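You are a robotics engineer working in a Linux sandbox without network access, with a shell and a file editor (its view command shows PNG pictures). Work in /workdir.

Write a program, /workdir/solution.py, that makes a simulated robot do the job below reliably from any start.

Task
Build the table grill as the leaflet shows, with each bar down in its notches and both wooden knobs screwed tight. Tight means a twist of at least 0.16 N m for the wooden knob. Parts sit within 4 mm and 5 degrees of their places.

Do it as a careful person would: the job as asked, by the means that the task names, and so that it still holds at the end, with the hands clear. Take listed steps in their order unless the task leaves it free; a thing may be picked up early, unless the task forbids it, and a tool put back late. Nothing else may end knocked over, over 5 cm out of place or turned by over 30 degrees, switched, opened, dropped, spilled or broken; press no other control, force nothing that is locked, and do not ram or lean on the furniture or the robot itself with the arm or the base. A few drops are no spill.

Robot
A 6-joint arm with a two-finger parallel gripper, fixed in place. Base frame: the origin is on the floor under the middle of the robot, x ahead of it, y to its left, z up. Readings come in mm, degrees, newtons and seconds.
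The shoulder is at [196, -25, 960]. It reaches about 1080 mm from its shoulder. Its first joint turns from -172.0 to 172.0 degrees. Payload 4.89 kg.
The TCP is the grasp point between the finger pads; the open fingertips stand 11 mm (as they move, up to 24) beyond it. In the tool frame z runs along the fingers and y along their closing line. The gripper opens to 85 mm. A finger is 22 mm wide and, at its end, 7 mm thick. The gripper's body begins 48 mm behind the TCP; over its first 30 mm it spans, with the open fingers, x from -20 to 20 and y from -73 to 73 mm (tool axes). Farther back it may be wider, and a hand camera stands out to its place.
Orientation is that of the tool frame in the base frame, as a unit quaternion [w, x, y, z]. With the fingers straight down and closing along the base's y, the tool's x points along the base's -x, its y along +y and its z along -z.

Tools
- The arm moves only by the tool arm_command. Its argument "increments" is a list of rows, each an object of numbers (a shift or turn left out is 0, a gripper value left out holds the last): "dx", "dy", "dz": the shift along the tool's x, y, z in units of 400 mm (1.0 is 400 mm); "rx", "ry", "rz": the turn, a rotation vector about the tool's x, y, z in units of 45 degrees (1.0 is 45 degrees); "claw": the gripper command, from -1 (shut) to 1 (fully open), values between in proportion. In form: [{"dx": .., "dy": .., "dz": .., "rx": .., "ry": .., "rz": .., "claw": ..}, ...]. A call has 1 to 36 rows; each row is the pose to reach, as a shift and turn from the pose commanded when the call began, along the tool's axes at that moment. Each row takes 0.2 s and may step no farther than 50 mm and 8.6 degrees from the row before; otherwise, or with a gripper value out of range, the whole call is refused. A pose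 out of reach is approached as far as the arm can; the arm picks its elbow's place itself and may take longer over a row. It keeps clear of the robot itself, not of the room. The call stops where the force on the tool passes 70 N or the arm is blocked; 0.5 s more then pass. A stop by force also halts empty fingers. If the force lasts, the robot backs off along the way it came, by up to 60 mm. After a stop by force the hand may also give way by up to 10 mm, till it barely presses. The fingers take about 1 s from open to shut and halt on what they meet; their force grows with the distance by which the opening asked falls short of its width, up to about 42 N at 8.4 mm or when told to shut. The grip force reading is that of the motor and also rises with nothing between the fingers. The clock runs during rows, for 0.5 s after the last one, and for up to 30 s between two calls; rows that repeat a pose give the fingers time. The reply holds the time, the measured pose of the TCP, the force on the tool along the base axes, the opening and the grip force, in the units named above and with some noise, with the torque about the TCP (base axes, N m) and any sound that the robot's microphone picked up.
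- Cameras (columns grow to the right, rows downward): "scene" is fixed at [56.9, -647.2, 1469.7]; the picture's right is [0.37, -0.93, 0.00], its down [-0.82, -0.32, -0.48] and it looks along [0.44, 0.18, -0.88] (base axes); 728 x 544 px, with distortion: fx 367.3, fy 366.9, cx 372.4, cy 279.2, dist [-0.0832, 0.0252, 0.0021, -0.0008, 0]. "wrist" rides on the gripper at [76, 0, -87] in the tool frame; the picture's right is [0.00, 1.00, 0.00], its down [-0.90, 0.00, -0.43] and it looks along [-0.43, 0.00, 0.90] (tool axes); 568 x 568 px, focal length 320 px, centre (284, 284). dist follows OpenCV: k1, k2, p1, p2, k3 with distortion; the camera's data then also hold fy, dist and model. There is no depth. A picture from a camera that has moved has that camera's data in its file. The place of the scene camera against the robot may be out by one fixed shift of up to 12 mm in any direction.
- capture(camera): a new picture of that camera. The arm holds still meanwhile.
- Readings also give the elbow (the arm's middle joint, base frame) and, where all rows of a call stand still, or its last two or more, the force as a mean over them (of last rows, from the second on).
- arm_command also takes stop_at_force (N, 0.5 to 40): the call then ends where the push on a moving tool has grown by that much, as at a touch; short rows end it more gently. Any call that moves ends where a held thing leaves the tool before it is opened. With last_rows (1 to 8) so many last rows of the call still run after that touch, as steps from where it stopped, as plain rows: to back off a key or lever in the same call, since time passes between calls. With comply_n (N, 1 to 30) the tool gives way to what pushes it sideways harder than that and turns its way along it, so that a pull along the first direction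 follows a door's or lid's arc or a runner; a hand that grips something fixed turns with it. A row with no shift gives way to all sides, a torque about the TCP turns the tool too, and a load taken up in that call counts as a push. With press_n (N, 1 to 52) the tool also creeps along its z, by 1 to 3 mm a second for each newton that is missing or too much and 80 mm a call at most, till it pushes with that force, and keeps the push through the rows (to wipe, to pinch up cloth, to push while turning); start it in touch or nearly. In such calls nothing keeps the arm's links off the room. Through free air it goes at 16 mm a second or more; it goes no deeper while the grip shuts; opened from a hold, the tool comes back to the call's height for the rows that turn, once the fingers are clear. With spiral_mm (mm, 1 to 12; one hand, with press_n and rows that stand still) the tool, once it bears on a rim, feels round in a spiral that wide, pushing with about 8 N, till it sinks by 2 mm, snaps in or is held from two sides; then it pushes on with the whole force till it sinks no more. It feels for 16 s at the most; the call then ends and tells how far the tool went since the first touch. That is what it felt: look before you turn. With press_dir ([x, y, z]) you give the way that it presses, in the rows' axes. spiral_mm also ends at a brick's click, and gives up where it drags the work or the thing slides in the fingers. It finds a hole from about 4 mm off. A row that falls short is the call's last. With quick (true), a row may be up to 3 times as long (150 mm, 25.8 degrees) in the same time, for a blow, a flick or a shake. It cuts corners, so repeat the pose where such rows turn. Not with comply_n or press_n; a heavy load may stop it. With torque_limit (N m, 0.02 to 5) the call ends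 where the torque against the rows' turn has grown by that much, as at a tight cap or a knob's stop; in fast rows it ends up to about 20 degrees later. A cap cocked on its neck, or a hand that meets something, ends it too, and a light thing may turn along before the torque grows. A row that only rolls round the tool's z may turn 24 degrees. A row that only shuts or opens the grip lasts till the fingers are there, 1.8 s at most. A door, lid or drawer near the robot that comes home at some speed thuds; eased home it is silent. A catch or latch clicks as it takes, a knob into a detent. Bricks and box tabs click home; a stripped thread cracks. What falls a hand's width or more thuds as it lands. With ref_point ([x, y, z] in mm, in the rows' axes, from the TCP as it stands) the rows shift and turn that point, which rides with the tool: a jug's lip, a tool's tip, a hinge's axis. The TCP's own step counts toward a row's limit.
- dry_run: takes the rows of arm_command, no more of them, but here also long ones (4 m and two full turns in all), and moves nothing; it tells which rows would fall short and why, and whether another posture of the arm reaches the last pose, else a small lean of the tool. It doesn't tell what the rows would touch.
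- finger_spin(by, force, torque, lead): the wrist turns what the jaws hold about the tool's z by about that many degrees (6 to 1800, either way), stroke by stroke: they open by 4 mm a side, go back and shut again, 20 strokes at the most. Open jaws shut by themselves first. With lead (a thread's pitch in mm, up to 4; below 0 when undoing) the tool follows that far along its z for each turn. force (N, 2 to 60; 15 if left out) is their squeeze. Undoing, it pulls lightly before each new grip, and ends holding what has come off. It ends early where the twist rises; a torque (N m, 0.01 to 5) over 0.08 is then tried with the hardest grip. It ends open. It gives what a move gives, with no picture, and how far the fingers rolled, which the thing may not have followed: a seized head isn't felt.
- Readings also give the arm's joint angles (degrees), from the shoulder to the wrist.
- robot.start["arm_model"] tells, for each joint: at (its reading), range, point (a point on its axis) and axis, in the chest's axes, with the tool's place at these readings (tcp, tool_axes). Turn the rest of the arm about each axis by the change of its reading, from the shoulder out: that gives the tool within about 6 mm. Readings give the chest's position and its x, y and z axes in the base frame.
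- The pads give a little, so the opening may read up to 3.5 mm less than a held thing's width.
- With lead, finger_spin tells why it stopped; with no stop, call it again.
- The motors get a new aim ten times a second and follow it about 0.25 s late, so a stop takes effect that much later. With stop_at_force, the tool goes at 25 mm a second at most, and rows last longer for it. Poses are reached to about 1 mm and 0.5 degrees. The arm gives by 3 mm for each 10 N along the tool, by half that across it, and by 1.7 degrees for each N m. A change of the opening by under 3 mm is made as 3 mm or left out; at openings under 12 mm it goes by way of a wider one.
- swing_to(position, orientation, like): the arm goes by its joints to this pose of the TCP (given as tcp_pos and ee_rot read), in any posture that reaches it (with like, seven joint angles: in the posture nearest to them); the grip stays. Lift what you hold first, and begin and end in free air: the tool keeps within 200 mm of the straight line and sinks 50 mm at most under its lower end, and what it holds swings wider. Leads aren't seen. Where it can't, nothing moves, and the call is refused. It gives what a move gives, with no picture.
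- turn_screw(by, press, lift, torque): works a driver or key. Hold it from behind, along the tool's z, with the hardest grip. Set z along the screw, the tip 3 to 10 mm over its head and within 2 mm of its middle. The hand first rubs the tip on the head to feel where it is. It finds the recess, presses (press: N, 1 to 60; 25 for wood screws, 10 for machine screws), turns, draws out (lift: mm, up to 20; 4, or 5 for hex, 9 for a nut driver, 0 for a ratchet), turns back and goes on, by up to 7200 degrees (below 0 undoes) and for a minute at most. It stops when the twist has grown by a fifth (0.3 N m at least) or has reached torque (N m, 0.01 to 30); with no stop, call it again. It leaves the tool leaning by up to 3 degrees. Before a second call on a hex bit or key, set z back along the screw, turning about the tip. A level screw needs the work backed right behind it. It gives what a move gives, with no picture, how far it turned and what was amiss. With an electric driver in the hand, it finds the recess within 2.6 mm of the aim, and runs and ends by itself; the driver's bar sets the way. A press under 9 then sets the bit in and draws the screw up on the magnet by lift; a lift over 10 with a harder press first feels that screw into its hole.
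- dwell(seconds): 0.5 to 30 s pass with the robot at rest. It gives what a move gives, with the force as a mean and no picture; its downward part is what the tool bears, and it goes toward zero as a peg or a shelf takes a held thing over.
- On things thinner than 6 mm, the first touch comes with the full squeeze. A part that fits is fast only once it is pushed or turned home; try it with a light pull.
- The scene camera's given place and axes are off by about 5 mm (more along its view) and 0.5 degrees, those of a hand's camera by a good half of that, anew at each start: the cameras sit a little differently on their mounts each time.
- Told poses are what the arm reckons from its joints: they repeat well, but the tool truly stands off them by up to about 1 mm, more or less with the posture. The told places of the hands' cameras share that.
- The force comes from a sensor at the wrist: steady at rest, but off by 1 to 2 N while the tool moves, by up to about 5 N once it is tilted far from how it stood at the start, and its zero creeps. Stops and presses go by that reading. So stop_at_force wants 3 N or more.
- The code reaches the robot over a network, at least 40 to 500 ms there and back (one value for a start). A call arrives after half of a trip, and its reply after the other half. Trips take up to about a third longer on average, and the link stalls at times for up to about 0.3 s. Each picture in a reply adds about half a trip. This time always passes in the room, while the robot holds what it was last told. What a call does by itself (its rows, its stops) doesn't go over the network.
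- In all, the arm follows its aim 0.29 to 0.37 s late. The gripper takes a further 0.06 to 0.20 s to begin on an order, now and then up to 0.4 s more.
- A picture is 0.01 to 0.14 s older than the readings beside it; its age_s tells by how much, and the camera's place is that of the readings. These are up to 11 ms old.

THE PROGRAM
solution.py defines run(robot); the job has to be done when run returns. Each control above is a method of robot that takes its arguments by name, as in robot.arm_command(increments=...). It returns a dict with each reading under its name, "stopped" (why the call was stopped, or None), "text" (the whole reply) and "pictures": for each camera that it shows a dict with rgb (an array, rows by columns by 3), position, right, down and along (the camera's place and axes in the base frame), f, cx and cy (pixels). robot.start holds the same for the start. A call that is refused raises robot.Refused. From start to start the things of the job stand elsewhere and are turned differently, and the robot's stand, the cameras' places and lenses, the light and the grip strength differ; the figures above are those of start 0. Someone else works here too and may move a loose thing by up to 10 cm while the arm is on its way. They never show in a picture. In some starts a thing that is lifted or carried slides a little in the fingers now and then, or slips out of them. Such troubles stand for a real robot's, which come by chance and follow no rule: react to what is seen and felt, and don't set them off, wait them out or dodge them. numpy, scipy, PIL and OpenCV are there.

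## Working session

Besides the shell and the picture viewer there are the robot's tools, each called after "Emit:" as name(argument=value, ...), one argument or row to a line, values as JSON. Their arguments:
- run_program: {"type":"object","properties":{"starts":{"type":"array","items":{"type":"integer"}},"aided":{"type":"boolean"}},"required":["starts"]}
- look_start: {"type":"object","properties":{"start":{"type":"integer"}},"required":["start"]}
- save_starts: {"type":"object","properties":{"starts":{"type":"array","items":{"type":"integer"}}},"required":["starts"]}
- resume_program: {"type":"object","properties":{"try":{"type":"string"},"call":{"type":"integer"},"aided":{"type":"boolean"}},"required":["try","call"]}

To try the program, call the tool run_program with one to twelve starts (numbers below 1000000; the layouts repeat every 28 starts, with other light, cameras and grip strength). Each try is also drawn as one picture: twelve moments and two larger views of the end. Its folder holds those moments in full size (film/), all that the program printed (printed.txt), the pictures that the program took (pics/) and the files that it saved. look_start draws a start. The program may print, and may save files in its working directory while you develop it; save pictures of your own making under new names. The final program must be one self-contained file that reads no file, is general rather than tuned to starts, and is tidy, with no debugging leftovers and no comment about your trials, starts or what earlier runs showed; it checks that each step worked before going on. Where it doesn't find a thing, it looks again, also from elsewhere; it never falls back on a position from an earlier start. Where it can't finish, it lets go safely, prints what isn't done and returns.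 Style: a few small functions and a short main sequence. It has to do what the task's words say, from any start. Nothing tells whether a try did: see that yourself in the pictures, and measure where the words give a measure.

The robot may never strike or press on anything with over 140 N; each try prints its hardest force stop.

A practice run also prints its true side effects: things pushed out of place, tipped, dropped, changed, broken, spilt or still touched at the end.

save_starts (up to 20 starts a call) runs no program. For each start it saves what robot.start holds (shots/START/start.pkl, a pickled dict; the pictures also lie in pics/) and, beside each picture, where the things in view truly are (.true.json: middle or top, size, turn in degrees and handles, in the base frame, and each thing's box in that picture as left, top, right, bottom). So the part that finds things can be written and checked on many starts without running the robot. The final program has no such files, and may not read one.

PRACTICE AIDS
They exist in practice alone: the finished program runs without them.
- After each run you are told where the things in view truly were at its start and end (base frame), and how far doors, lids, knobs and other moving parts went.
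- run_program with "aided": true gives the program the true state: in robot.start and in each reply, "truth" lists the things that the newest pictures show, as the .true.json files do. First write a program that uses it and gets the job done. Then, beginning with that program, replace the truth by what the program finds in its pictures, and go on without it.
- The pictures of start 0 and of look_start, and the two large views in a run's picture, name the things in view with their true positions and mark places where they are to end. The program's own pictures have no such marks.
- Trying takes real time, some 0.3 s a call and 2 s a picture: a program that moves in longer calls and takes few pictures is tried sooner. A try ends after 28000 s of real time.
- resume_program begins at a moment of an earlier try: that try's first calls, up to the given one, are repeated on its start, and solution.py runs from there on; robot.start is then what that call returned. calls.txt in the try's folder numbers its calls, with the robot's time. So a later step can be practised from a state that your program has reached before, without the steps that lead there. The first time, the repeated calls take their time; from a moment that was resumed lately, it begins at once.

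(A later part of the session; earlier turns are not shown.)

```bash
cd /workdir && cat src/*.py | sed -n 520,980p
```

```text
    """Fits the shape's pose and the camera's true seat on the hand together: the support, the pose and the seat."""
    mount = np.eye(4)
    for width in (6, 5, 4, 3, 3, 2, 2, 1.5, 1.5, 1, 1, 1, 0.8, 0.8):
        A, b = np.diag([1, 1, 1, 1e9, 1e9, 1, 1, 1, 1, 50, 50, 50.0]), np.zeros(12)
        for view in views:
            view.pose = view.told @ mount
        outlines = outlines_of(shape, T, views)
        for view, pairs in outlines:
            points = apply(T, pairs)
            offset, weight, way = pulls(view, points, width)
            J = np.c_[levers(points[0], way, T), -levers(points[0], way, view.pose)]
            A, b = A + J.T @ (J * weight[:, None]), b + J.T @ (weight * offset)
        step = 1.4 * np.linalg.solve(A, b)
        T, mount = T @ screw(step[:6]), mount @ screw(step[6:])
    return support(T[None], outlines, 0)[0], T, mount


def jaws_seen(view, mount):
    """Where the wide open jaws stand against the view's TCP, by the edges of their pads."""
    view.pose = view.told @ mount
    corners = np.array([(-9.8, 42.3, -18), (-9.8, 42.3, 8.9), (9.4, 42.3, 8.9),
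                        (9.4, 50.6, 8.9), (9.4, 50.6, -25.9), (9.4, 42.3, -25.9)])
    edges = [(np.linspace(a, b, 14)[2:-2], (b - a) / norm(b - a))
             for pad in mirrored(1, corners) for a, b in zip(pad, pad[1:])]
    pairs = np.hstack([[points, points + along] for points, along in edges])
    jaws = snap(view.tcp, [(view, pairs)], (2, 2, 2, 0, 0, 0), view.tcp, (4, 3, 3, 2, 2, 1.5, 1, 1, 0.8))
    return unscrew(inv(view.tcp) @ jaws)


def plan_view(views, images, grid):
    """The mean of one image for each view at a grid of points."""
    total, count = 0, 1e-3
    for view, image in zip(views, images):
        u = view.pixels(grid)
        total, count = total + sample(image * view.unknown, u), count + sample(view.free, u)
    return total / count


def likeness(name, views):
    """For each view, how much each pixel has the named thing's colour rather than the table's."""
    logs = [np.log(cv2.GaussianBlur(view.rgb, (0, 0), 0.8) + 6) for view in views]
    colours = [np.dstack([-np.diff(log), log.mean(2)]) for log in logs]
    lit = np.vstack([colour[view.free > 0][::50] for view, colour in zip(views, colours)])
    table = np.median(lit[(lit[:, 0] > 0.08) & (lit[:, 1] > lit[:, 0])], axis=0)
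    result = []
    for colour in (colour - table for colour in colours):
        tint = np.float32(TINTS.get(name, GREY))
        share = colour[..., :2] @ tint / (tint @ tint)
        aside = norm(colour[..., :2] - share[..., None] * tint, axis=2) / norm(tint)
        like = np.clip(2 * share - 0.4 - 2 * np.maximum(aside - 0.35 * share, 0), 0, 1)
        dark = np.clip(0.8 * like - 2 * colour[..., 2] - 0.8, 0, 1)
        result.append(dark if name == "comb" else like)
    return result


def sightings(name, rest, views, centre, reach):
    """Rough poses, best first, at which the thing's footprint has its colour and the rim around it has not."""
    solids = [apply(rest, solid) for solid in SHAPES[name].solids[:3 if name == "firebox" else None]]
    x, y = np.meshgrid(*(centre[k] + np.arange(-reach, reach, CELL) for k in (0, 1)))
    z = np.full(x.shape, apply(rest, (0, 0, LEVELS[name]))[2])
    plan = plan_view(views, likeness(name, views), np.dstack([x, y, z]))
    band = 8 if name == "firebox" else 3
    half = int(norm(np.vstack(solids)[:, :2], axis=1).max() / CELL) + 2 * band + 4
    yaws, scores = np.arange(0, 360 if name == "knob" else 180, 4 if half > 30 else 20), []
    for yaw in yaws:
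        foot = np.zeros((2 * half + 1,) * 2, np.uint8)
        for solid in solids:
            corners = (apply(frame(yaw=yaw), solid)[:, :2] / CELL + half) * 16
            cv2.fillConvexPoly(foot, cv2.convexHull(corners.astype(np.int32)), 1, shift=4)
        foot = cv2.dilate(foot, np.ones((3, 3)), iterations=3 * (name == "comb"))
        rim = cv2.dilate(foot, np.ones((3, 3)), iterations=band) - foot
        scores.append(cv2.filter2D(plan, -1, foot / foot.sum() - rim / rim.sum()))
    best, turn = np.max(scores, 0), np.argmax(scores, 0)
    peaks = zip(*np.nonzero((best == cv2.dilate(best, np.ones((9, 9)))) & (best > 0.1)))
    return [(frame((x[at], y[at], 0), yaws[turn[at]]) @ rest, best[at])
            for at in sorted(peaks, key=lambda at: -best[at])]

# ---------------------------------------------------------------- grasps

ROUND, FLAT, LONG = ("knob", "drip cup"), ("ash pan", "coal grate"), ("gutter", "comb", "bar")
LIFT = 38
SHALLOW = 100
SCOOP = 30
NOTCHES = (-95, -57, -19, 19, 57, 95)
LEANS = (0, 10, -10, 20, -20, -30, 30, -38, 38, -42, 42, -45, -48, -52, -56)
SLOPE = np.degrees(np.arctan2(74.4 - 69, 100))
STEPS = [
    *(("knob", frame((x, 0, 66))) for x in (-157.8, 157.8)),
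    ("ash pan", frame((0, 0, 32))),
    ("coal grate", frame((0, 0, 53))),
    ("drip cup", frame((0, -97.2, 28))),
    ("gutter", frame((0, -97, 68))),
    ("comb", frame((0, -50, 59))),
    ("comb", frame((0, 50, 64.4))),
    *(("bar", frame((x, 0, 92), roll=SLOPE)) for x in NOTCHES),
]


class Grasp:
    """A hand pose in a part's frame (or in base), given by the fingertips. The jaws open by play beyond width,
    and where there is little room on one side, the open hand may keep to the other side by shift."""

    def __init__(self, tip, width, play, yaw=0, tilt=0, cost=0, shift=0, base=frame()):
        self.pose = base @ tool(tip, yaw, tilt) @ frame((0, 0, -fingertip(width)))
        self.width, self.opening, self.spot = width, width + play, (*tip[:2], width)
        self.cost, self.shift = cost, shift


def dip(tilt):
    """How far the corner of a leaning fingertip hangs below its middle."""
    return 11 * abs(np.sin(np.radians(tilt)))


def round_grasps(height, width, tilts):
    """Grasps across a cylinder. Those from its side reach as far round it as the table allows where it lies."""
    depths = [8 if abs(tilt) < 45 else (14 - dip(abs(tilt) - 90)) / abs(np.sin(np.radians(tilt))) for tilt in tilts]
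    return [Grasp(apply(frame((0, 0, height), pitch=-tilt), (0, 0, -depth)), width, play, 0, tilt, 20 - play)
            for tilt, depth in zip(tilts, depths) for play in (18, 10)]


def handle_grasps(height, thickness, length):
    return [Grasp((0, 0, height + dip(tilt)), width, 15, yaw, tilt, cost)
            for width, yaw, cost in ((thickness, 90, 0), (length, 0, 10)) for tilt in LEANS]


def lying_grasps(name, angles, offsets, height, play, tilts, shift=0, skews=(0,)):
    """Grasps across a part that lies rolled by one of the angles."""
    grasps = []
    for angle, x, skew in product(angles, offsets, skews):
        rest = frame(yaw=skew - heading(name, frame())) @ laid(name, angle)
        points = apply(rest, SHAPES[name].points)
        ys = points[abs(points[:, 0] - x) < 11.5, 1]
        grasps += [Grasp((x, (ys.min() + ys.max()) / 2, height + dip(tilt)), np.ptp(ys), play, yaw, tilt,
                         SHALLOW + abs(x) / 2, shift, inv(rest)) for yaw in (0, 180) for tilt in tilts]
    return grasps


GRASPS = {
    "firebox": [Grasp((0, 68.5, 68), 3, 11)],
    "knob": [*round_grasps(31, 32, (0, -60, -52, -70, 60, 52, 70, 80, -80, 90, -90, 100, -100, 110, -110, 125)),
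             *round_grasps(6, 22, (90, -90, 115, -115))],
    "ash pan": handle_grasps(4, 12, 46),
    "coal grate": handle_grasps(6.5, 14.4, 39),
    # A cup that lies on its side is taken so that the camera looks into its mouth.
    "drip cup": [*(Grasp((0, 0, 12 + dip(tilt)), 36, 14, 0, tilt) for tilt in LEANS[:6]),
                 *round_grasps(25.5, 36, (-45, -52, -60, -90)), *round_grasps(8, 36, (130, -130))],
    "gutter": [*(Grasp((x, 0, z + dip(tilt)), 22, 7, 0, tilt, abs(x) / 2 + cost, 2.6) for x in (0, 25, -25, -50, -70)
                 for z, cost in ((3.5, 0), (12.5, SHALLOW)) for tilt in LEANS[:8]),
               *lying_grasps("gutter", (90, 180), (0, 45, -45), 11, 20, (0, 20), 9.5)],
    # A comb that lies flat is taken by its edges and laid over a rim, where the wide open jaws can scoop it up.
    "comb": [*(Grasp((x, 0, z + dip(tilt)), 4, 10, 0, tilt, abs(x) / 2 + cost)
               for z, cost in ((26, 0), (33, 40), (41, SHALLOW)) for x in (0, 38, -38, 76, -76) for tilt in LEANS[:5]),
             *(Grasp((x, 0, 26), 4, 52, 0, tilt, abs(x) / 2 + 90) for x in (0, 38, -38) for tilt in (0, 20, -20)),
             *lying_grasps("comb", range(66, 115, 8), (0, 38, -38), 0.8, 10, (0,), 3.5)],
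    # Between two bars there is room for the fingertips only. One that has rolled over is taken by a flank and a rim.
    "bar": [*(Grasp((0, y, 8 + dip(tilt)), 24.4, 8, 90, tilt, abs(y) / 2)
              for y in (0, 40, -40, 79, -79) for tilt in LEANS[:6]),
            *(Grasp((0, y, 18.3 + abs(tilt) / 8), 24.4, 6, 90, tilt, SHALLOW + abs(y) / 2)
              for y in (0, 30, -30) for tilt in LEANS[:6]),
            *lying_grasps("bar", (41, 180), (0, 50, -50), 1, 8, (0, 20)),
            *lying_grasps("bar", (131,), (0,), 8, 8, (0, 20))],
}
# A knob that lies hemmed in is taken by its ends, or askew. It turns in the jaws, so it has to be laid down again.
ASKEW = lying_grasps("knob", (90,), (0,), 5, 7, (0, 22, -22), 2.5, (0, 30, -30, 60, -60))


def turns(name):
    """The turns about its upright axis that leave a part looking the same."""
    return [frame(yaw=yaw) for yaw in range(0, 360, 15 if name in ROUND else 180)]


def clearance(T, width, obstacles, level):
    """The least gap between the hand, the wrist or the forearm at T and the obstacle points or the table."""
    q = joints(T, 7)
    if q is None:
        return -99
    elbow, end, wrist, _ = links(q)
    bones = np.r_[np.linspace(elbow[:3, 3], end[:3, 3], 9)[4:], apply(end, [(0, 30, 0)]),
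                  apply(end, [(0, 80, 0), (-35, SIDE, 0), (40, SIDE, 0)]), apply(wrist, [(0, 0, 25), (0, 0, -30)])]
    room, near = np.repeat([FOREARM_ROOM, WRIST_ROOM], [6, 5]), apply(inv(T), obstacles)
    near = near[norm(near - (0, 0, -60), axis=1) < 150]
    gaps = [hand(round(width)).distance(near), apply(T, hand(round(width)).points)[:, 2] - level,
            bones[:, 2] - level - room, cdist(bones, obstacles[::5]).min(1) - room]
    return np.concatenate(gaps).min()


def between_pads(g, T, points):
    """Whether any of the points would lie well between the pads in the grasp at T."""
    return (abs(apply(inv(T), points) - (0, 0, fingertip(g.width) - 19)) < (9, g.opening / 2, 16)).all(1).any()


def over(T, level):
    """The pose at carrying height above T."""
    return drawn_in(raised(T, max(level + 195 - T[2, 3], 0)))


def backed(T, distance):
    """The hand pose T, drawn upward in the plane of the pads."""
    up = np.array([0, 0, 1]) - T[2, 1] * T[:3, 1]
    return frame(distance * up / norm(up)) @ T


def aside(g, T, obstacles, level):
    """The pose of the open hand about the grasp at T."""
    options = [T @ frame((0, y, 0)) for y in (0, g.shift, -g.shift) if g.shift]
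    return next((P for P in options if clearance(P, g.opening, obstacles, level) > 0.4), T)


def approach_cost(g, T, lift, obstacles, level):
    """How awkward it is to come down to the grasp at T from lift above it; infinite if that can't be done."""
    if T[2, 2] > -0.3 or joints(T) is None or joints(raised(T, lift)) is None or joints(over(T, level), 3) is None:
        return np.inf
    gap, above = np.inf, raised(T, lift)
    for P in (aside(g, T, obstacles, level), backed(T, LIFT / 2), *line(above, over(T, level), 60), above):
        if (gap := min(gap, clearance(P, g.opening, obstacles, level))) < 0.4:
            return np.inf
    lean, slant = np.degrees([np.arccos(-T[2, 2] * 0.99999), abs(np.arcsin(T[2, 1]))])
    return lean + 3 * slant + 3 * max(10 - gap, 0) + abs(joints(T)[5]) / 20


def ways(name, poses, obstacles, level, grasps=None, lift=LIFT):
    """For each grasp that works on a part at one of the poses: the least cost of coming there, and that hand pose."""
    found = {}
    for g in GRASPS[name] if grasps is None else grasps:
        options = [pose @ turn @ g.pose for pose in poses for turn in turns(name)]
        costs = [approach_cost(g, T, lift, obstacles, level) for T in options]
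        if min(costs) < np.inf:
            found[g] = min(costs), options[np.argmin(costs)]
    return found


def picks(name, pose, obstacles, level, grasps=None):
    """The ways to take a part at that pose. The closing jaws may right a bar, or raise a comb."""
    if name == "comb" and apply(pose, SHAPES[name].points)[:, 2].max() < level + 10:
        flat = laid(name, 90 * np.sign(pose[2, 1]))
        pose = frame((*apply(pose, SHAPES[name].middle)[:2], level), heading(name, pose)) @ flat
    if name == "comb" and pose[2, 2] < 0.5:
        wide = [g for g in grasps or GRASPS[name] if g.opening > g.width + 40]
        steeper = pose @ frame(roll=-SCOOP * np.sign(pose[2, 1]))
        scooped = ways(name, [steeper], np.r_[obstacles, apply(pose, SHAPES[name].skin)], level, wide)
        return {**scooped, **ways(name, [pose], obstacles, level, grasps)}
    if name == "bar" and pose[2, 2] > 0.85:
        pose = max((rolled(name, pose, angle) for angle in range(-30, 31)), key=lambda T: T[2, 2])
    found = ways(name, [pose], obstacles, level, grasps)
    if name == "comb" and not found:
        return ways(name, [rolled(name, pose, angle) for angle in (4, -4, 8, -8)], obstacles, level, grasps)
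    return found


def best_way(here, there):
    """The least awkward grasp that works at both ends, and the hand poses there, or None."""
    g = min((g for g in here if g in there), key=lambda g: g.cost + here[g][0] + there[g][0], default=None)
    return g and (g, here[g][1], there[g][1])


def lift_of(seat):
    """How far above its seat a part hangs clear of the firebox and of what is on it."""
    return max(118 - seat[2, 3], LIFT)


def ways_to_seat(name, box, seat, obstacles, level):
    """A knob is first stood on its stud, and a bar is let into its notches from where the fingers still have room.
    A comb or the gutter may go in a little aslant, and then rights itself."""
    pivot, seat = frame(0.6 * SHAPES[name].middle), raised(seat, {"knob": 8, "bar": 10}.get(name, 0))
    slants = (0, 3, -3, 6, -6) if name in ("comb", "gutter") else (0,)
    poses = [box @ seat @ pivot @ frame(roll=slant) @ inv(pivot) for slant in slants]
    return ways(name, poses, obstacles, level, lift=lift_of(seat))

# ---------------------------------------------------------------- finding things

TABLE = 750
COUNTS = {"ash pan": 1, "coal grate": 1, "gutter": 1, "bar": 6, "comb": 2, "knob": 2, "drip cup": 1}
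HOLDERS = {"bar": "rack", "comb": "stand"}
RESTS = {"knob": [frame((22.5, 0, 16), pitch=-90), frame()], "comb": [frame((0, 0, 6))], "bar": [frame((0, 0, 30))]}
ROLLS = {"knob": (90, 0), "drip cup": (0, 90), "gutter": (0, 90), "bar": (41,), "comb": (0, 35, -35, 95, -95)}
PROOF = {"bar": 0.5, "comb": 0.42, "knob": 0.42, "rack": 0.38}


class Mishap(Exception):
    """A step went wrong and is worth another try."""


class Thing:
    """Something on the table. It has a seat while it is built into the firebox, a grip while it is held,
    and a source, its last known pose, from when it is disturbed until it is seen again."""

    def __init__(self, name, pose):
        self.name, self.shape, self.pose = name, SHAPES[name], pose
        self.seat = self.grasp = self.grip = self.source = None
        self.views, self.missed, self.checked = [], [], False


class Bench:
    """The robot and what it knows of the table."""

    def __init__(self, robot):
        self.robot, self.arm = robot, Arm(robot)
        self.camera = inv(self.arm.pose) @ camera_pose(robot.start["pictures"]["wrist"])
        self.mount, self.level = np.eye(4), TABLE
        self.box, self.things, self.held, self.ground = None, [], None, np.zeros((0, 2))

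    def add(self, name, pose):
        self.things.append(Thing(name, pose))
        return self.things[-1]

    def loose(self, name):
        return [thing for thing in self.things if thing.name == name and thing.seat is None]

    def seated(self, seat):
        return next((thing for thing in self.things if thing.seat is seat), None)

    def others(self, *things):
        """The shapes and poses of all but the given things."""
        for thing in self.things:
            if thing.seat is not None:
                thing.pose = self.box.pose @ thing.seat
            elif thing is self.held:
                thing.pose = self.arm.pose @ thing.grip
        return [(thing.shape, thing.pose) for thing in self.things if thing not in things]

    def hiding(self, thing):
        """The shapes and poses of the things that may hide parts of this one."""
        return [(shape, T) for shape, T in self.others(thing)
                if shape is not SHAPES["rack"] and norm((T - thing.pose)[:2, 3]) < 300]

    def obstacles(self, *things):
        return np.vstack([apply(T, shape.skin) for shape, T in self.others(self.held, *things)])

    def fit(self, thing, views, leeway, axes=None):
        hiding = self.hiding(thing)
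        return fit(thing.shape, thing.pose, views, leeway, axes, hiding)

    def holding(self):
        reply = self.arm.reply
        return "left the tool" not in str(reply["stopped"]) and reply["opening"] > self.held.grasp.width / 2

    def rise(self):
        """Goes up to carrying height: first straight up, and gently with a load."""
        start, top = self.arm.aim, over(self.arm.aim, self.level)
        clear = drawn_in(raised(start, min(LIFT, top[2, 3] - start[2, 3])))
        if not self.arm.follow([*line(start, clear, 10 if self.held else 45), *line(clear, top)]):
            raise Mishap("the hand was stopped, or lost its load, as it rose")

    def travel(self, goal, width=None):
        """Goes to a pose at carrying height, on the robot's side of the leaflet and above all parts."""
        start, goal = self.arm.aim, drawn_in(goal)
        carried = hand(85).points
        if self.held:
            carried = np.r_[carried, apply(self.held.grip, self.held.shape.points)]
        limit = 780 if len(line(start, goal, 50, 10)) > 3 else np.inf
        for height in range(0, 200, 20):
            A, B = (drawn_in(raised(outward(T, min(limit - radius(T), 0)), height)) for T in (start, goal))
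            way = swing(A, B)
            lows = [(apply(T, carried)[:, 2].min(), links(joints(T, 180))[1][2, 3] - FOREARM_ROOM) for T in way]
            if np.min(lows) > self.level + 125:
                break
        if not self.arm.follow([*line(start, A), *way, *line(B, goal)], width):
            raise Mishap("the hand was stopped, or lost its load, on its way")

    def look(self, goal=None):
        if goal is not None:
            self.travel(goal, None if self.held else 85)
        picture = self.robot.capture(camera="wrist")["pictures"]["wrist"]
        view = View(picture, self.camera, self.mount, self.arm.reply["opening"])
        self.arm.agree(view.tcp)
        return view

    def look_at(self, T, turn=0, distance=300):
        """A picture with T in its middle, taken from the robot's side or, with a turn, from round the corner."""
        spot = (*T[:2, 3], self.level + 25)
        tilt = np.clip((radius(T) - 880) / 6, 0, 25) * (turn == 0)
        return self.look(tool(spot, bearing(T) + turn, tilt) @ frame(-apply(self.camera, (0, 0, distance))))


def overlaps(shape, T, others):
    """Whether, seen from above, the shape at T shares much of its ground with one of the others, holders aside."""
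    ground = apply(T, shape.points[::3]) * (1, 1, 0)
    return any(other.hides(apply(inv(pose), ground), apply(inv(pose), (*T[:2, 3], 1e5)), 4).mean() > 0.3
               for other, pose in others
               if norm(pose[:2, 3] - T[:2, 3]) < 250 and other not in (SHAPES["rack"], SHAPES["stand"]))


def find(bench, name, views, centre, reach, known, count=1):
    """The poses of up to count things of this name that the views show apart from the known ones, surest first."""
    shape, found = SHAPES[name], []
    shift, twist = {"knob": (10, 25), "drip cup": (10, 25), "comb": (20, 4)}.get(name, (12, 4))
    for rest in RESTS.get(name, [frame()]):
        rough = sightings(name, raised(rest, bench.level), views, centre, reach)
        rough = ((T, colour) for T, colour in rough if radius(T) < 1150 and not overlaps(shape, T, known))
        for T, colour in islice(rough, count + 6):
            T, edges = fit(shape, T, views, (shift, shift, 0, 0, 0, twist))
            found += [(edges + colour / 2, T)] if edges > PROOF.get(name, 0.55) else []
    poses = []
    for _, T in sorted(found, key=lambda entry: -entry[0]):
        poses += [] if overlaps(shape, T, [*known, *((shape, P) for P in poses)]) else [T]
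    return poses[:count]


def firebox_poses(bench, views, centre):
    """The firebox's rough pose near centre, either way round, each with its support. Edges settle its heading."""
    shape = SHAPES["firebox"]
    spot = next((T for T, _ in sightings("firebox", frame((0, 0, bench.level)), views, centre, 400)), frame(centre))
    results = [fit(shape, spot @ frame(yaw=yaw), views, (30, 30, 0, 0, 0, 8)) for yaw in range(0, 180, 12)]
    T, _ = max(results, key=lambda result: result[1])
    return [fit(shape, T @ frame(yaw=yaw), views, (6, 6, 0, 0, 0, 3)) for yaw in (0, 180)]


def find_firebox(bench):
    """Finds the firebox, and from all round it the table's height and the true seats of the camera and the jaws."""
    for turn in (0, -30, 30):
        ahead = frame((*SHOULDER[:2], bench.level), turn)
        views = [bench.look(ahead @ tool((560, 0, 380), 0, 20))]
        seen = sightings("firebox", frame((0, 0, bench.level)), views, apply(ahead, (800, 0, 0)), 600)
        T, colour = next(iter(seen), (None, 0))
        if colour > 0.3:
            views += [bench.look(frame(T[:3, 3], bearing(T)) @ tool(*pose)) for pose in (
                ((-20, -30, 270), 90, 0), ((-130, 0, 210), 0, 22),
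                ((-20, 30, 270), -90, 0), ((-90, 110, 230), -120, -25))]
            results = [calibrate(SHAPES["firebox"], P, views) for P, _ in firebox_poses(bench, views, T[:3, 3])]
            edges, T, mount = max(results, key=lambda result: result[0])
            if edges > 0.55:
                bench.box, bench.mount, bench.level = bench.add("firebox", T), mount, T[2, 3]
                jaws = np.median([jaws_seen(view, mount) for view in views], 0)
                bench.camera = screw(-np.clip(jaws, -2.5, 2.5)) @ bench.camera
                return
    raise Mishap("the firebox wasn't found")


def find_leaflet(bench, views):
    """Notes the leaflet if it stands behind the firebox, where it could be in the hand's way."""
    behind = frame(bench.box.pose[:3, 3], bearing(bench.box.pose))
    guesses = [behind @ frame((x, y, 0), yaw)
               for x, y, yaw in product((130, 190, 250), range(-180, 181, 60), (-15, 10))]
    results = [fit(SHAPES["leaflet"], T, views, (35, 35, 0, 0, 0, 14), T) for T in guesses]
    T, edges = max(results, key=lambda result: result[1])
    if edges > 0.55:
        bench.add("leaflet", T)


def missing(bench):
    counts = {name: count - sum(thing.name == name for thing in bench.things) for name, count in COUNTS.items()}
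    return {name: count for name, count in counts.items() if count}


def sweep(bench, side):
    """Views from all over the table, with the hand turned to one side."""
    middle = frame((*SHOULDER[:2], bench.level), bearing(bench.box.pose))
    views = [bench.look(middle @ tool((480, 0, 330), 0, 15))]
    for step, out in ((-44, 780), (-34, 640), (-24, 800), (-12, 640), (0, 800), (12, 660), (22, 800), (33, 800)):
        spot = middle @ frame(yaw=step - 9 + 9 * side) @ frame((out, 0, 380), pitch=(640 - out) / 14)
        views.append(bench.look(spot @ tool((0, 0, 0), 90 * side)))
    return views


def find_holder(bench, name, views):
    """Notes the holder in which the loose parts of this name stand."""
    holder, poses = HOLDERS[name], [thing.pose for thing in bench.loose(name)]
    middle = frame((*np.mean(poses, 0)[:2, 3], bench.level), heading(name, poses[0]) - heading(name, frame()))
    thing = next(iter(bench.loose(holder)), None) or bench.add(holder, middle)
    steps = range(len(poses) - COUNTS[name], COUNTS[name] - len(poses) + 1)
    guesses = [middle @ frame((19 * k, 0, 0) if name == "bar" else (0, 19 * k, 0)) for k in steps]
```

```bash
cd /workdir && cat src/*.py | sed -n 980,1300p
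```

```text
    guesses = [middle @ frame((19 * k, 0, 0) if name == "bar" else (0, 19 * k, 0)) for k in steps]
    hiding = bench.hiding(thing)
    results = [fit(thing.shape, T, views, (8, 8, 0, 0, 0, 3), others=hiding) for T in (thing.pose, *guesses)]
    thing.pose = max(results, key=lambda result: result[1])[0]


def survey(bench, side):
    """Sweeps the camera over the table and notes the missing parts, their holders and the leaflet."""
    views = [view.past(bench.box.shape, bench.box.pose) for view in sweep(bench, side)]
    if not bench.loose("leaflet"):
        find_leaflet(bench, views)
    for name, count in missing(bench).items():
        for T in find(bench, name, views, bench.box.pose[:3, 3], 800, bench.others(), count):
            bench.ground = np.r_[bench.ground, apply(T, bench.add(name, T).shape.points)[:, :2]]
        if name in HOLDERS and bench.loose(name):
            find_holder(bench, name, views)


def tumbled(bench, thing, views, reach):
    """The likeliest pose of a part that may have fallen and lie any way up, or None."""
    name, shape = thing.name, thing.shape
    known = [(other, T) for other, T in bench.others(thing) if norm((T - thing.pose)[:2, 3]) < reach + 120]
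    views = [view.without(known) for view in views]

    def likeliest(guesses, leeway, count, sunk):
        results = []
        for T in guesses:
            hiding = [(other, P) for other, P in known if norm((P - T)[:2, 3]) < 200]
            T, _ = fit(shape, T, views, leeway, frame(apply(T, shape.middle), heading(name, T)), hiding)
            afloat = apply(T, shape.points)[:, 2].min() > bench.level - sunk
            results.append((evidence(T, outlines_of(shape, T, views, hiding)) if afloat else -np.inf, T))
        return sorted(results, key=lambda result: -result[0])[:count]

    rests = [raised(laid(name, angle), bench.level + height)
             for angle in ROLLS.get(name, (0,)) for height in (0, 35, 90)]
    rests += [raised(laid(name, angle), bench.level) for angle in (30, -30, 55, -55) if name in FLAT]
    seeds = [T for rest in rests for T, _ in sightings(name, rest, views, thing.pose[:3, 3], reach)[:2]]
    poses = [T for _, T in likeliest([thing.pose, *seeds], (18, 10, 20, 15 * (name in FLAT), 20, 5), 3, 20)]
    if name in ROUND:
        sides = [(0, 0), (180, 0), *product((50, 90, 130), range(0, 360, 30))]
        poses = [rolled(name, frame(apply(T, shape.middle) - shape.middle), *side) for T in poses for side in sides]
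    else:
        angles = range(0, 360, 20) if name in LONG else (0, 10, -10)
        poses = [rolled(name, T, angle) for T in poses for angle in angles]
    poses = [T for _, T in likeliest(poses, (8, 8, 8, 8, 8, 15) if name in ROUND else (8, 6, 8, 10, 4, 2), 4, 5)]
    poses = [rolled(name, T, angle) for T in poses for angle in (0, 14, -14)]
    best, T = likeliest(poses, (3, 3, 3, 5, 2, 1), 1, 4)[0]
    if name == "drip cup" and T[:2, 2] @ thing.pose[:2, 2] < -0.8:
        T = rolled(name, T, 180)  # On its side it looks the same either way round, so it is taken to lie as before.
    return T if best > 45 else None


def confirm(bench, thing, views, leeway=10):
    """Whether the views show the thing about where it was. Its pose is then put right."""
    T, edges = bench.fit(thing, views, (leeway, leeway, 0, 0, 0, 12 if thing.name in ROUND else 0.4 * leeway))
    if seen := edges > PROOF.get(thing.name, 0.55):
        thing.pose = T
    return seen


def confirm_around(bench, thing):
    """Puts right the poses of the parts like this one that lie near it, and of their holder."""
    for other in [*bench.loose(thing.name), *bench.loose(HOLDERS.get(thing.name))]:
        if other is not thing and norm((other.pose - thing.pose)[:2, 3]) < 130:
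            seen = confirm(bench, other, thing.views, 12 if other.name != "stand" else 18)
            if not seen and other.name != thing.name and len(thing.views) > 1:
                find_holder(bench, thing.name, thing.views)


def sight(bench, thing):
    """Looks at a loose part from nearby, and from all round if it isn't as it was. Tells whether it was seen."""
    for _ in range(3):
        thing.views, before = [bench.look_at(thing.pose)], thing.pose
        if thing.source is None and confirm(bench, thing, thing.views):
            confirm_around(bench, thing)
            return True
        thing.source = before
        thing.views += [bench.look_at(before, turn) for turn in (-80, 80)]
        confirm_around(bench, thing)
        if (T := tumbled(bench, thing, thing.views, 330)) is None:
            return False
        thing.pose = T
        if norm((T - before)[:2, 3]) < 70:
            thing.source = None
            return True
    return False


def seek(bench, thing):
    """Searches the whole table for a part that has gone astray. Tells whether it was seen."""
    for side in (1, -1):
        if (T := tumbled(bench, thing, sweep(bench, side), 700)) is not None:
            thing.pose = T
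            if sight(bench, thing):
                return True
    return False


def in_order(bench, name):
    """The loose parts of this name: first any that has been disturbed, then the least hemmed in and nearest."""
    def rank(thing):
        gaps = [norm((other.pose - thing.pose)[:2, 3]) for other in (bench.box, *bench.loose(name))]
        untouched = thing.source is None and gaps[0] > 110
        return untouched, thing.pose[2, 2] > 0.99, sum(gap < 43 for gap in gaps), gaps[0]
    return sorted(bench.loose(name), key=rank)


def sighted(bench, name):
    """Yields the loose parts of this name as they are seen."""
    for side in (1, -1):
        if not bench.loose(name):
            survey(bench, side)
    yield from (thing for thing in in_order(bench, name) if sight(bench, thing) or seek(bench, thing))


def see_firebox(bench, views):
    """Updates the firebox's pose from the views, and tells whether it was about as before. If not, seeks it anew."""
    box, before = bench.box, bench.box.pose
    box.pose, edges = bench.fit(box, views, (4, 4, 0.3, 0, 0, 1.5))
    if edges > 0.5 and (len(views) > 1 or norm(apply(box.pose - before, box.shape.points), axis=1).max() < 3.5):
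        box.source = None
        return True
    bench.rise()
    views = [bench.look_at(before, turn, 380) for turn in (-80, 0, 80)]
    T, edges = max(firebox_poses(bench, views, before[:3, 3]), key=lambda result: result[1])
    box.pose, box.source = (T, None) if edges > 0.5 else (before, before)
    return False

# ---------------------------------------------------------------- handling

TWIST = 0.25
PRESSING = [(90, 0), (-90, 0), *product((0,), (0, 15, 25, 33, 42)), (25, 42), (-25, 42), (155, -52), (-155, -52)]


def in_pads(T):
    """The share of a small move of the hand that lies in the plane of its pads."""
    return screw(unscrew(T) * (1, 0, 1, 0, 1, 0))


def hover(bench, g, T):
    """Brings the open hand to just above T, and returns the view from there."""
    bench.travel(over(backed(T, LIFT), bench.level), g.opening)
    bench.arm.move(backed(T, LIFT))
    return bench.look()


def seize(bench, thing, g, T):
    """Comes down to the hand pose T by feel and shuts the jaws. Fingertips that are to skim the table feel for it."""
    arm, P = bench.arm, aside(g, T, bench.obstacles(thing), bench.level)
    arrived = arm.feel(backed(T, LIFT - 5), backed(T, 16), backed(P, 12), backed(P, 5), P)
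    if not arrived and arm.pose[2, 3] > T[2, 3] + 2.5:
        raise Mishap(f"the hand met something above the {thing.name}")
    if apply(T, hand(round(g.width)).points)[:, 2].min() < bench.level + 1.8:
        arm.feel(raised(P, -8), force=4)
        arm.move(raised(arm.pose, fingertip(g.width) - fingertip(g.opening)))
    if not max(g.width - (14 if g in ASKEW else 4.5), g.width / 2) < arm.grip(0) < g.width + 2.5:
        raise Mishap(f"the jaws missed the {thing.name}")


def bottom_seen(view, T):
    """Whether the cup shows its bottom, an even disc, where at T it would show its shaded inside."""
    disc = view.pixels(apply(T, rod(0, 0, [(4, 31), (8, 31), (12, 31)])))
    return apply(inv(T), view.pose[:3, 3])[2] > 70 and sample(view.logs, disc[None]).mean(2).std() < 0.11


def grab(bench, thing, g, T):
    """Shuts the jaws on a loose part, with the hand pose T put right by a last look."""
    views, leeway = [hover(bench, g, T)], (4, 4, 0.5, 0, 0, 8 if thing.name == "knob" else 2)
    thing.source, thing.missed = thing.pose, [*thing.missed, g.spot]
    pose, edges = bench.fit(thing, views, leeway)
    if edges < 0.35:
        raise Mishap(f"the {thing.name} has moved")
    if thing.name == "drip cup" and abs(pose[2, 2]) < 0.7 and bottom_seen(views[0], pose):
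        thing.pose, thing.source, thing.missed = rolled(thing.name, pose, 180), None, []
        raise Mishap("the drip cup lies the other way round")
    pose = bench.fit(thing, views + thing.views, leeway)[0]
    T = pose @ inv(thing.pose) @ T
    seize(bench, thing, g, T)
    bench.held, thing.grasp, thing.missed = thing, g, []
    thing.source = min((pose @ turn for turn in turns(thing.name)), key=lambda P: norm((P @ g.pose - T)[:3, :3]))
    thing.grip = in_pads(inv(bench.arm.pose) @ T) @ inv(g.pose)


def way_out(bench, thing):
    """The shifts, up and then level, that free a part from under other things."""
    points = bench.obstacles(thing)
    gaps = thing.shape.distance(apply(inv(thing.source), points))
    points = points[(gaps > 2) & (gaps < 120)]
    for length, height, yaw in product((0, 12, 25, 40, 60), (2, 19), range(0, 360, 30)):
        shifts = [frame((0, 0, height)), frame(yaw=yaw) @ frame((length, 0, height), -yaw)]
        way = [shift @ thing.source for shift in line(*shifts, 4)]
        end = way[-1]
        covered = thing.shape.hides(apply(inv(end), points), apply(inv(end), (*end[:2, 3], -1e5)), 0.5).any()
        if not covered and all((thing.shape.distance(apply(inv(T), points)) > 0).all() for T in way):
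            return shifts if length else []
    return []


def take(bench, thing, g, T):
    arm = bench.arm
    grab(bench, thing, g, T)
    if shifts := way_out(bench, thing):
        arm.feel(*(shift @ arm.aim for shift in shifts), force=10)
    bench.rise()
    if not bench.holding():
        raise Mishap(f"the {thing.name} didn't come up")


def take_hold(bench, thing, g, T):
    """Shuts the jaws on the firebox or on a part of it, with the hand pose T put right by a last look."""
    before = bench.box.pose
    if not see_firebox(bench, [hover(bench, g, T)]):
        raise Mishap("the firebox has moved")
    seize(bench, thing, g, bench.box.pose @ inv(before) @ T)


def see_grip(bench, view):
    """Notes if the held part has slid in the jaws. It slides downward, as down has been for it since it was lifted."""
    thing, held = bench.held, view.tcp @ bench.held.grip
    lean = np.degrees(np.arctan2(-view.tcp[2, 0], -view.tcp[2, 2]))
    axes = view.tcp @ frame((0, 0, fingertip(thing.grasp.width) - 8), pitch=lean)
    sideways = 8 * norm(np.cross(held[2, :3], thing.source[2, :3]))
    _, kept = fit(thing.shape, held, [view], [0.5] * 6, axes)
    T, slid = fit(thing.shape, raised(held, -3), [view], (sideways, 0.3, 7, 0.3, 6, 0.3), axes)
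    if slid > kept + 0.06:
        thing.grip = inv(view.tcp) @ axes @ in_pads(inv(axes) @ T @ inv(held) @ axes) @ inv(axes) @ held


def let_go(bench, width):
    arm, thing = bench.arm, bench.held
    arm.follow([aside(thing.grasp, arm.aim, bench.obstacles(), bench.level) if thing else arm.aim], width)
    bench.held = None
    arm.follow(line(arm.aim, backed(arm.aim, LIFT), 10))


def lower(bench, seat):
    """Lowers the held part by feel. Tells whether it is in its seat, as the hand's height or else a picture shows."""
    arm, thing = bench.arm, bench.held
    T = bench.box.pose @ seat @ inv(thing.grip)
    if thing.name == "bar":
        arm.feel(raised(T, LIFT - 4), raised(T, 6), T, force=4)
        return arm.pose[2, 3] < T[2, 3] + 5
    arm.feel(raised(T, lift_of(seat) - 4), raised(T, 14), raised(T, -9), force=4)
    for search in ({}, {"spiral_mm": 4}):
        if arm.pose[2, 3] > min(T[2, 3], (bench.box.pose @ seat @ thing.grasp.pose)[2, 3] + 1) + 3 and bench.holding():
            arm.press([arm.aim] * 10, 7, **search)
    if not 3 < arm.pose[2, 3] - T[2, 3] < 12:
        return arm.pose[2, 3] < T[2, 3] + 3
    view, hiding = bench.look(), bench.hiding(thing)
    there, kept = (fit(thing.shape, P, [view], [1] * 6, others=hiding)[1]
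                   for P in (bench.box.pose @ seat, view.tcp @ thing.grip))
    return there > kept + 0.02


def put(bench, seat):
    """Brings the held part into its seat by sight and feel, and lets go once it is all the way down."""
    arm, thing = bench.arm, bench.held
    for _ in range(3):
        T = raised(bench.box.pose @ seat @ inv(thing.grip), lift_of(seat))
        bench.travel(over(T, bench.level))
        if not arm.move(T) or not bench.holding():
            break
        view = bench.look()
        see_grip(bench, view)
        if see_firebox(bench, [view]) and lower(bench, seat) and bench.holding():
            return let_go(bench, thing.grasp.opening)
        bench.rise()
    if not bench.holding():
        thing.source = bench.box.pose @ seat
    raise Mishap(f"the {thing.name} didn't go into its seat")


def set_down(bench, place):
    """Lowers the held part at that place till it stands on something, and lets go."""
    arm, thing = bench.arm, bench.held
    T = place @ inv(thing.grip)
    bench.travel(over(T, bench.level))
    if not arm.move(raised(T, LIFT)):
        raise Mishap("the hand was stopped, or lost its load, as it came down")
    arm.feel(raised(T, 10), raised(T, -6))
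    let_go(bench, thing.grasp.opening)
    thing.pose = thing.source = place


def free_hand(bench):
    """Empties and lifts the hand. A part that it still holds goes back to where it was taken from."""
    thing = bench.held
    if thing and not bench.holding():
        thing.pose = bench.arm.pose @ thing.grip
        thing.pose[2, 3], bench.held = thing.source[2, 3], None
        if norm((thing.pose - thing.source)[:2, 3]) < 30:
            thing.pose = thing.source
    elif thing:
        bench.rise()
        set_down(bench, thing.source)
    elif bench.arm.width == 0:
        let_go(bench, bench.arm.reply["opening"] + 7)
    bench.rise()


def astray(bench, thing, T):
    """How far the thing at T would reach beyond the ground on which parts were seen, and so perhaps off the table."""
    rim = ConvexHull(bench.ground).equations
    return (apply(T, thing.shape.points[::15])[:, :2] @ rim[:, :2].T + rim[:, 2]).max()


def free_places(bench, thing, angle):
    """Poses on the known ground, well in reach, where the thing, rolled by the angle, would lie clear of all else."""
    taken, rest, found = bench.obstacles(thing)[::3, :2], raised(laid(thing.name, angle), bench.level), []
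    for step, out, yaw in product(range(-45, 46, 3), range(560, 861, 30), range(0, 360, 45)):
        T = frame((*SHOULDER[:2], 0), bearing(bench.box.pose) + step) @ frame((out, 0, 0), yaw) @ rest
        points, beyond = apply(T, thing.shape.points[::15])[:, :2], astray(bench, thing, T)
        if beyond < 0.3 * np.ptp(points, axis=0).min() and (room := cdist(points, taken).min()) > 15:
            found.append((norm(T[:2, 3] - thing.pose[:2, 3]) / 10 - min(room, 70) + 2 * max(beyond, 0), T))
    return [T for _, T in sorted(found, key=lambda place: place[0])[:40]]


def free_notches(bench, bar):
    """Poses in the rack's free notches, nearest first: in the row or drawn out of it."""
    rack = bench.loose("rack")[0]
    taken = bench.obstacles(bar, rack)
```

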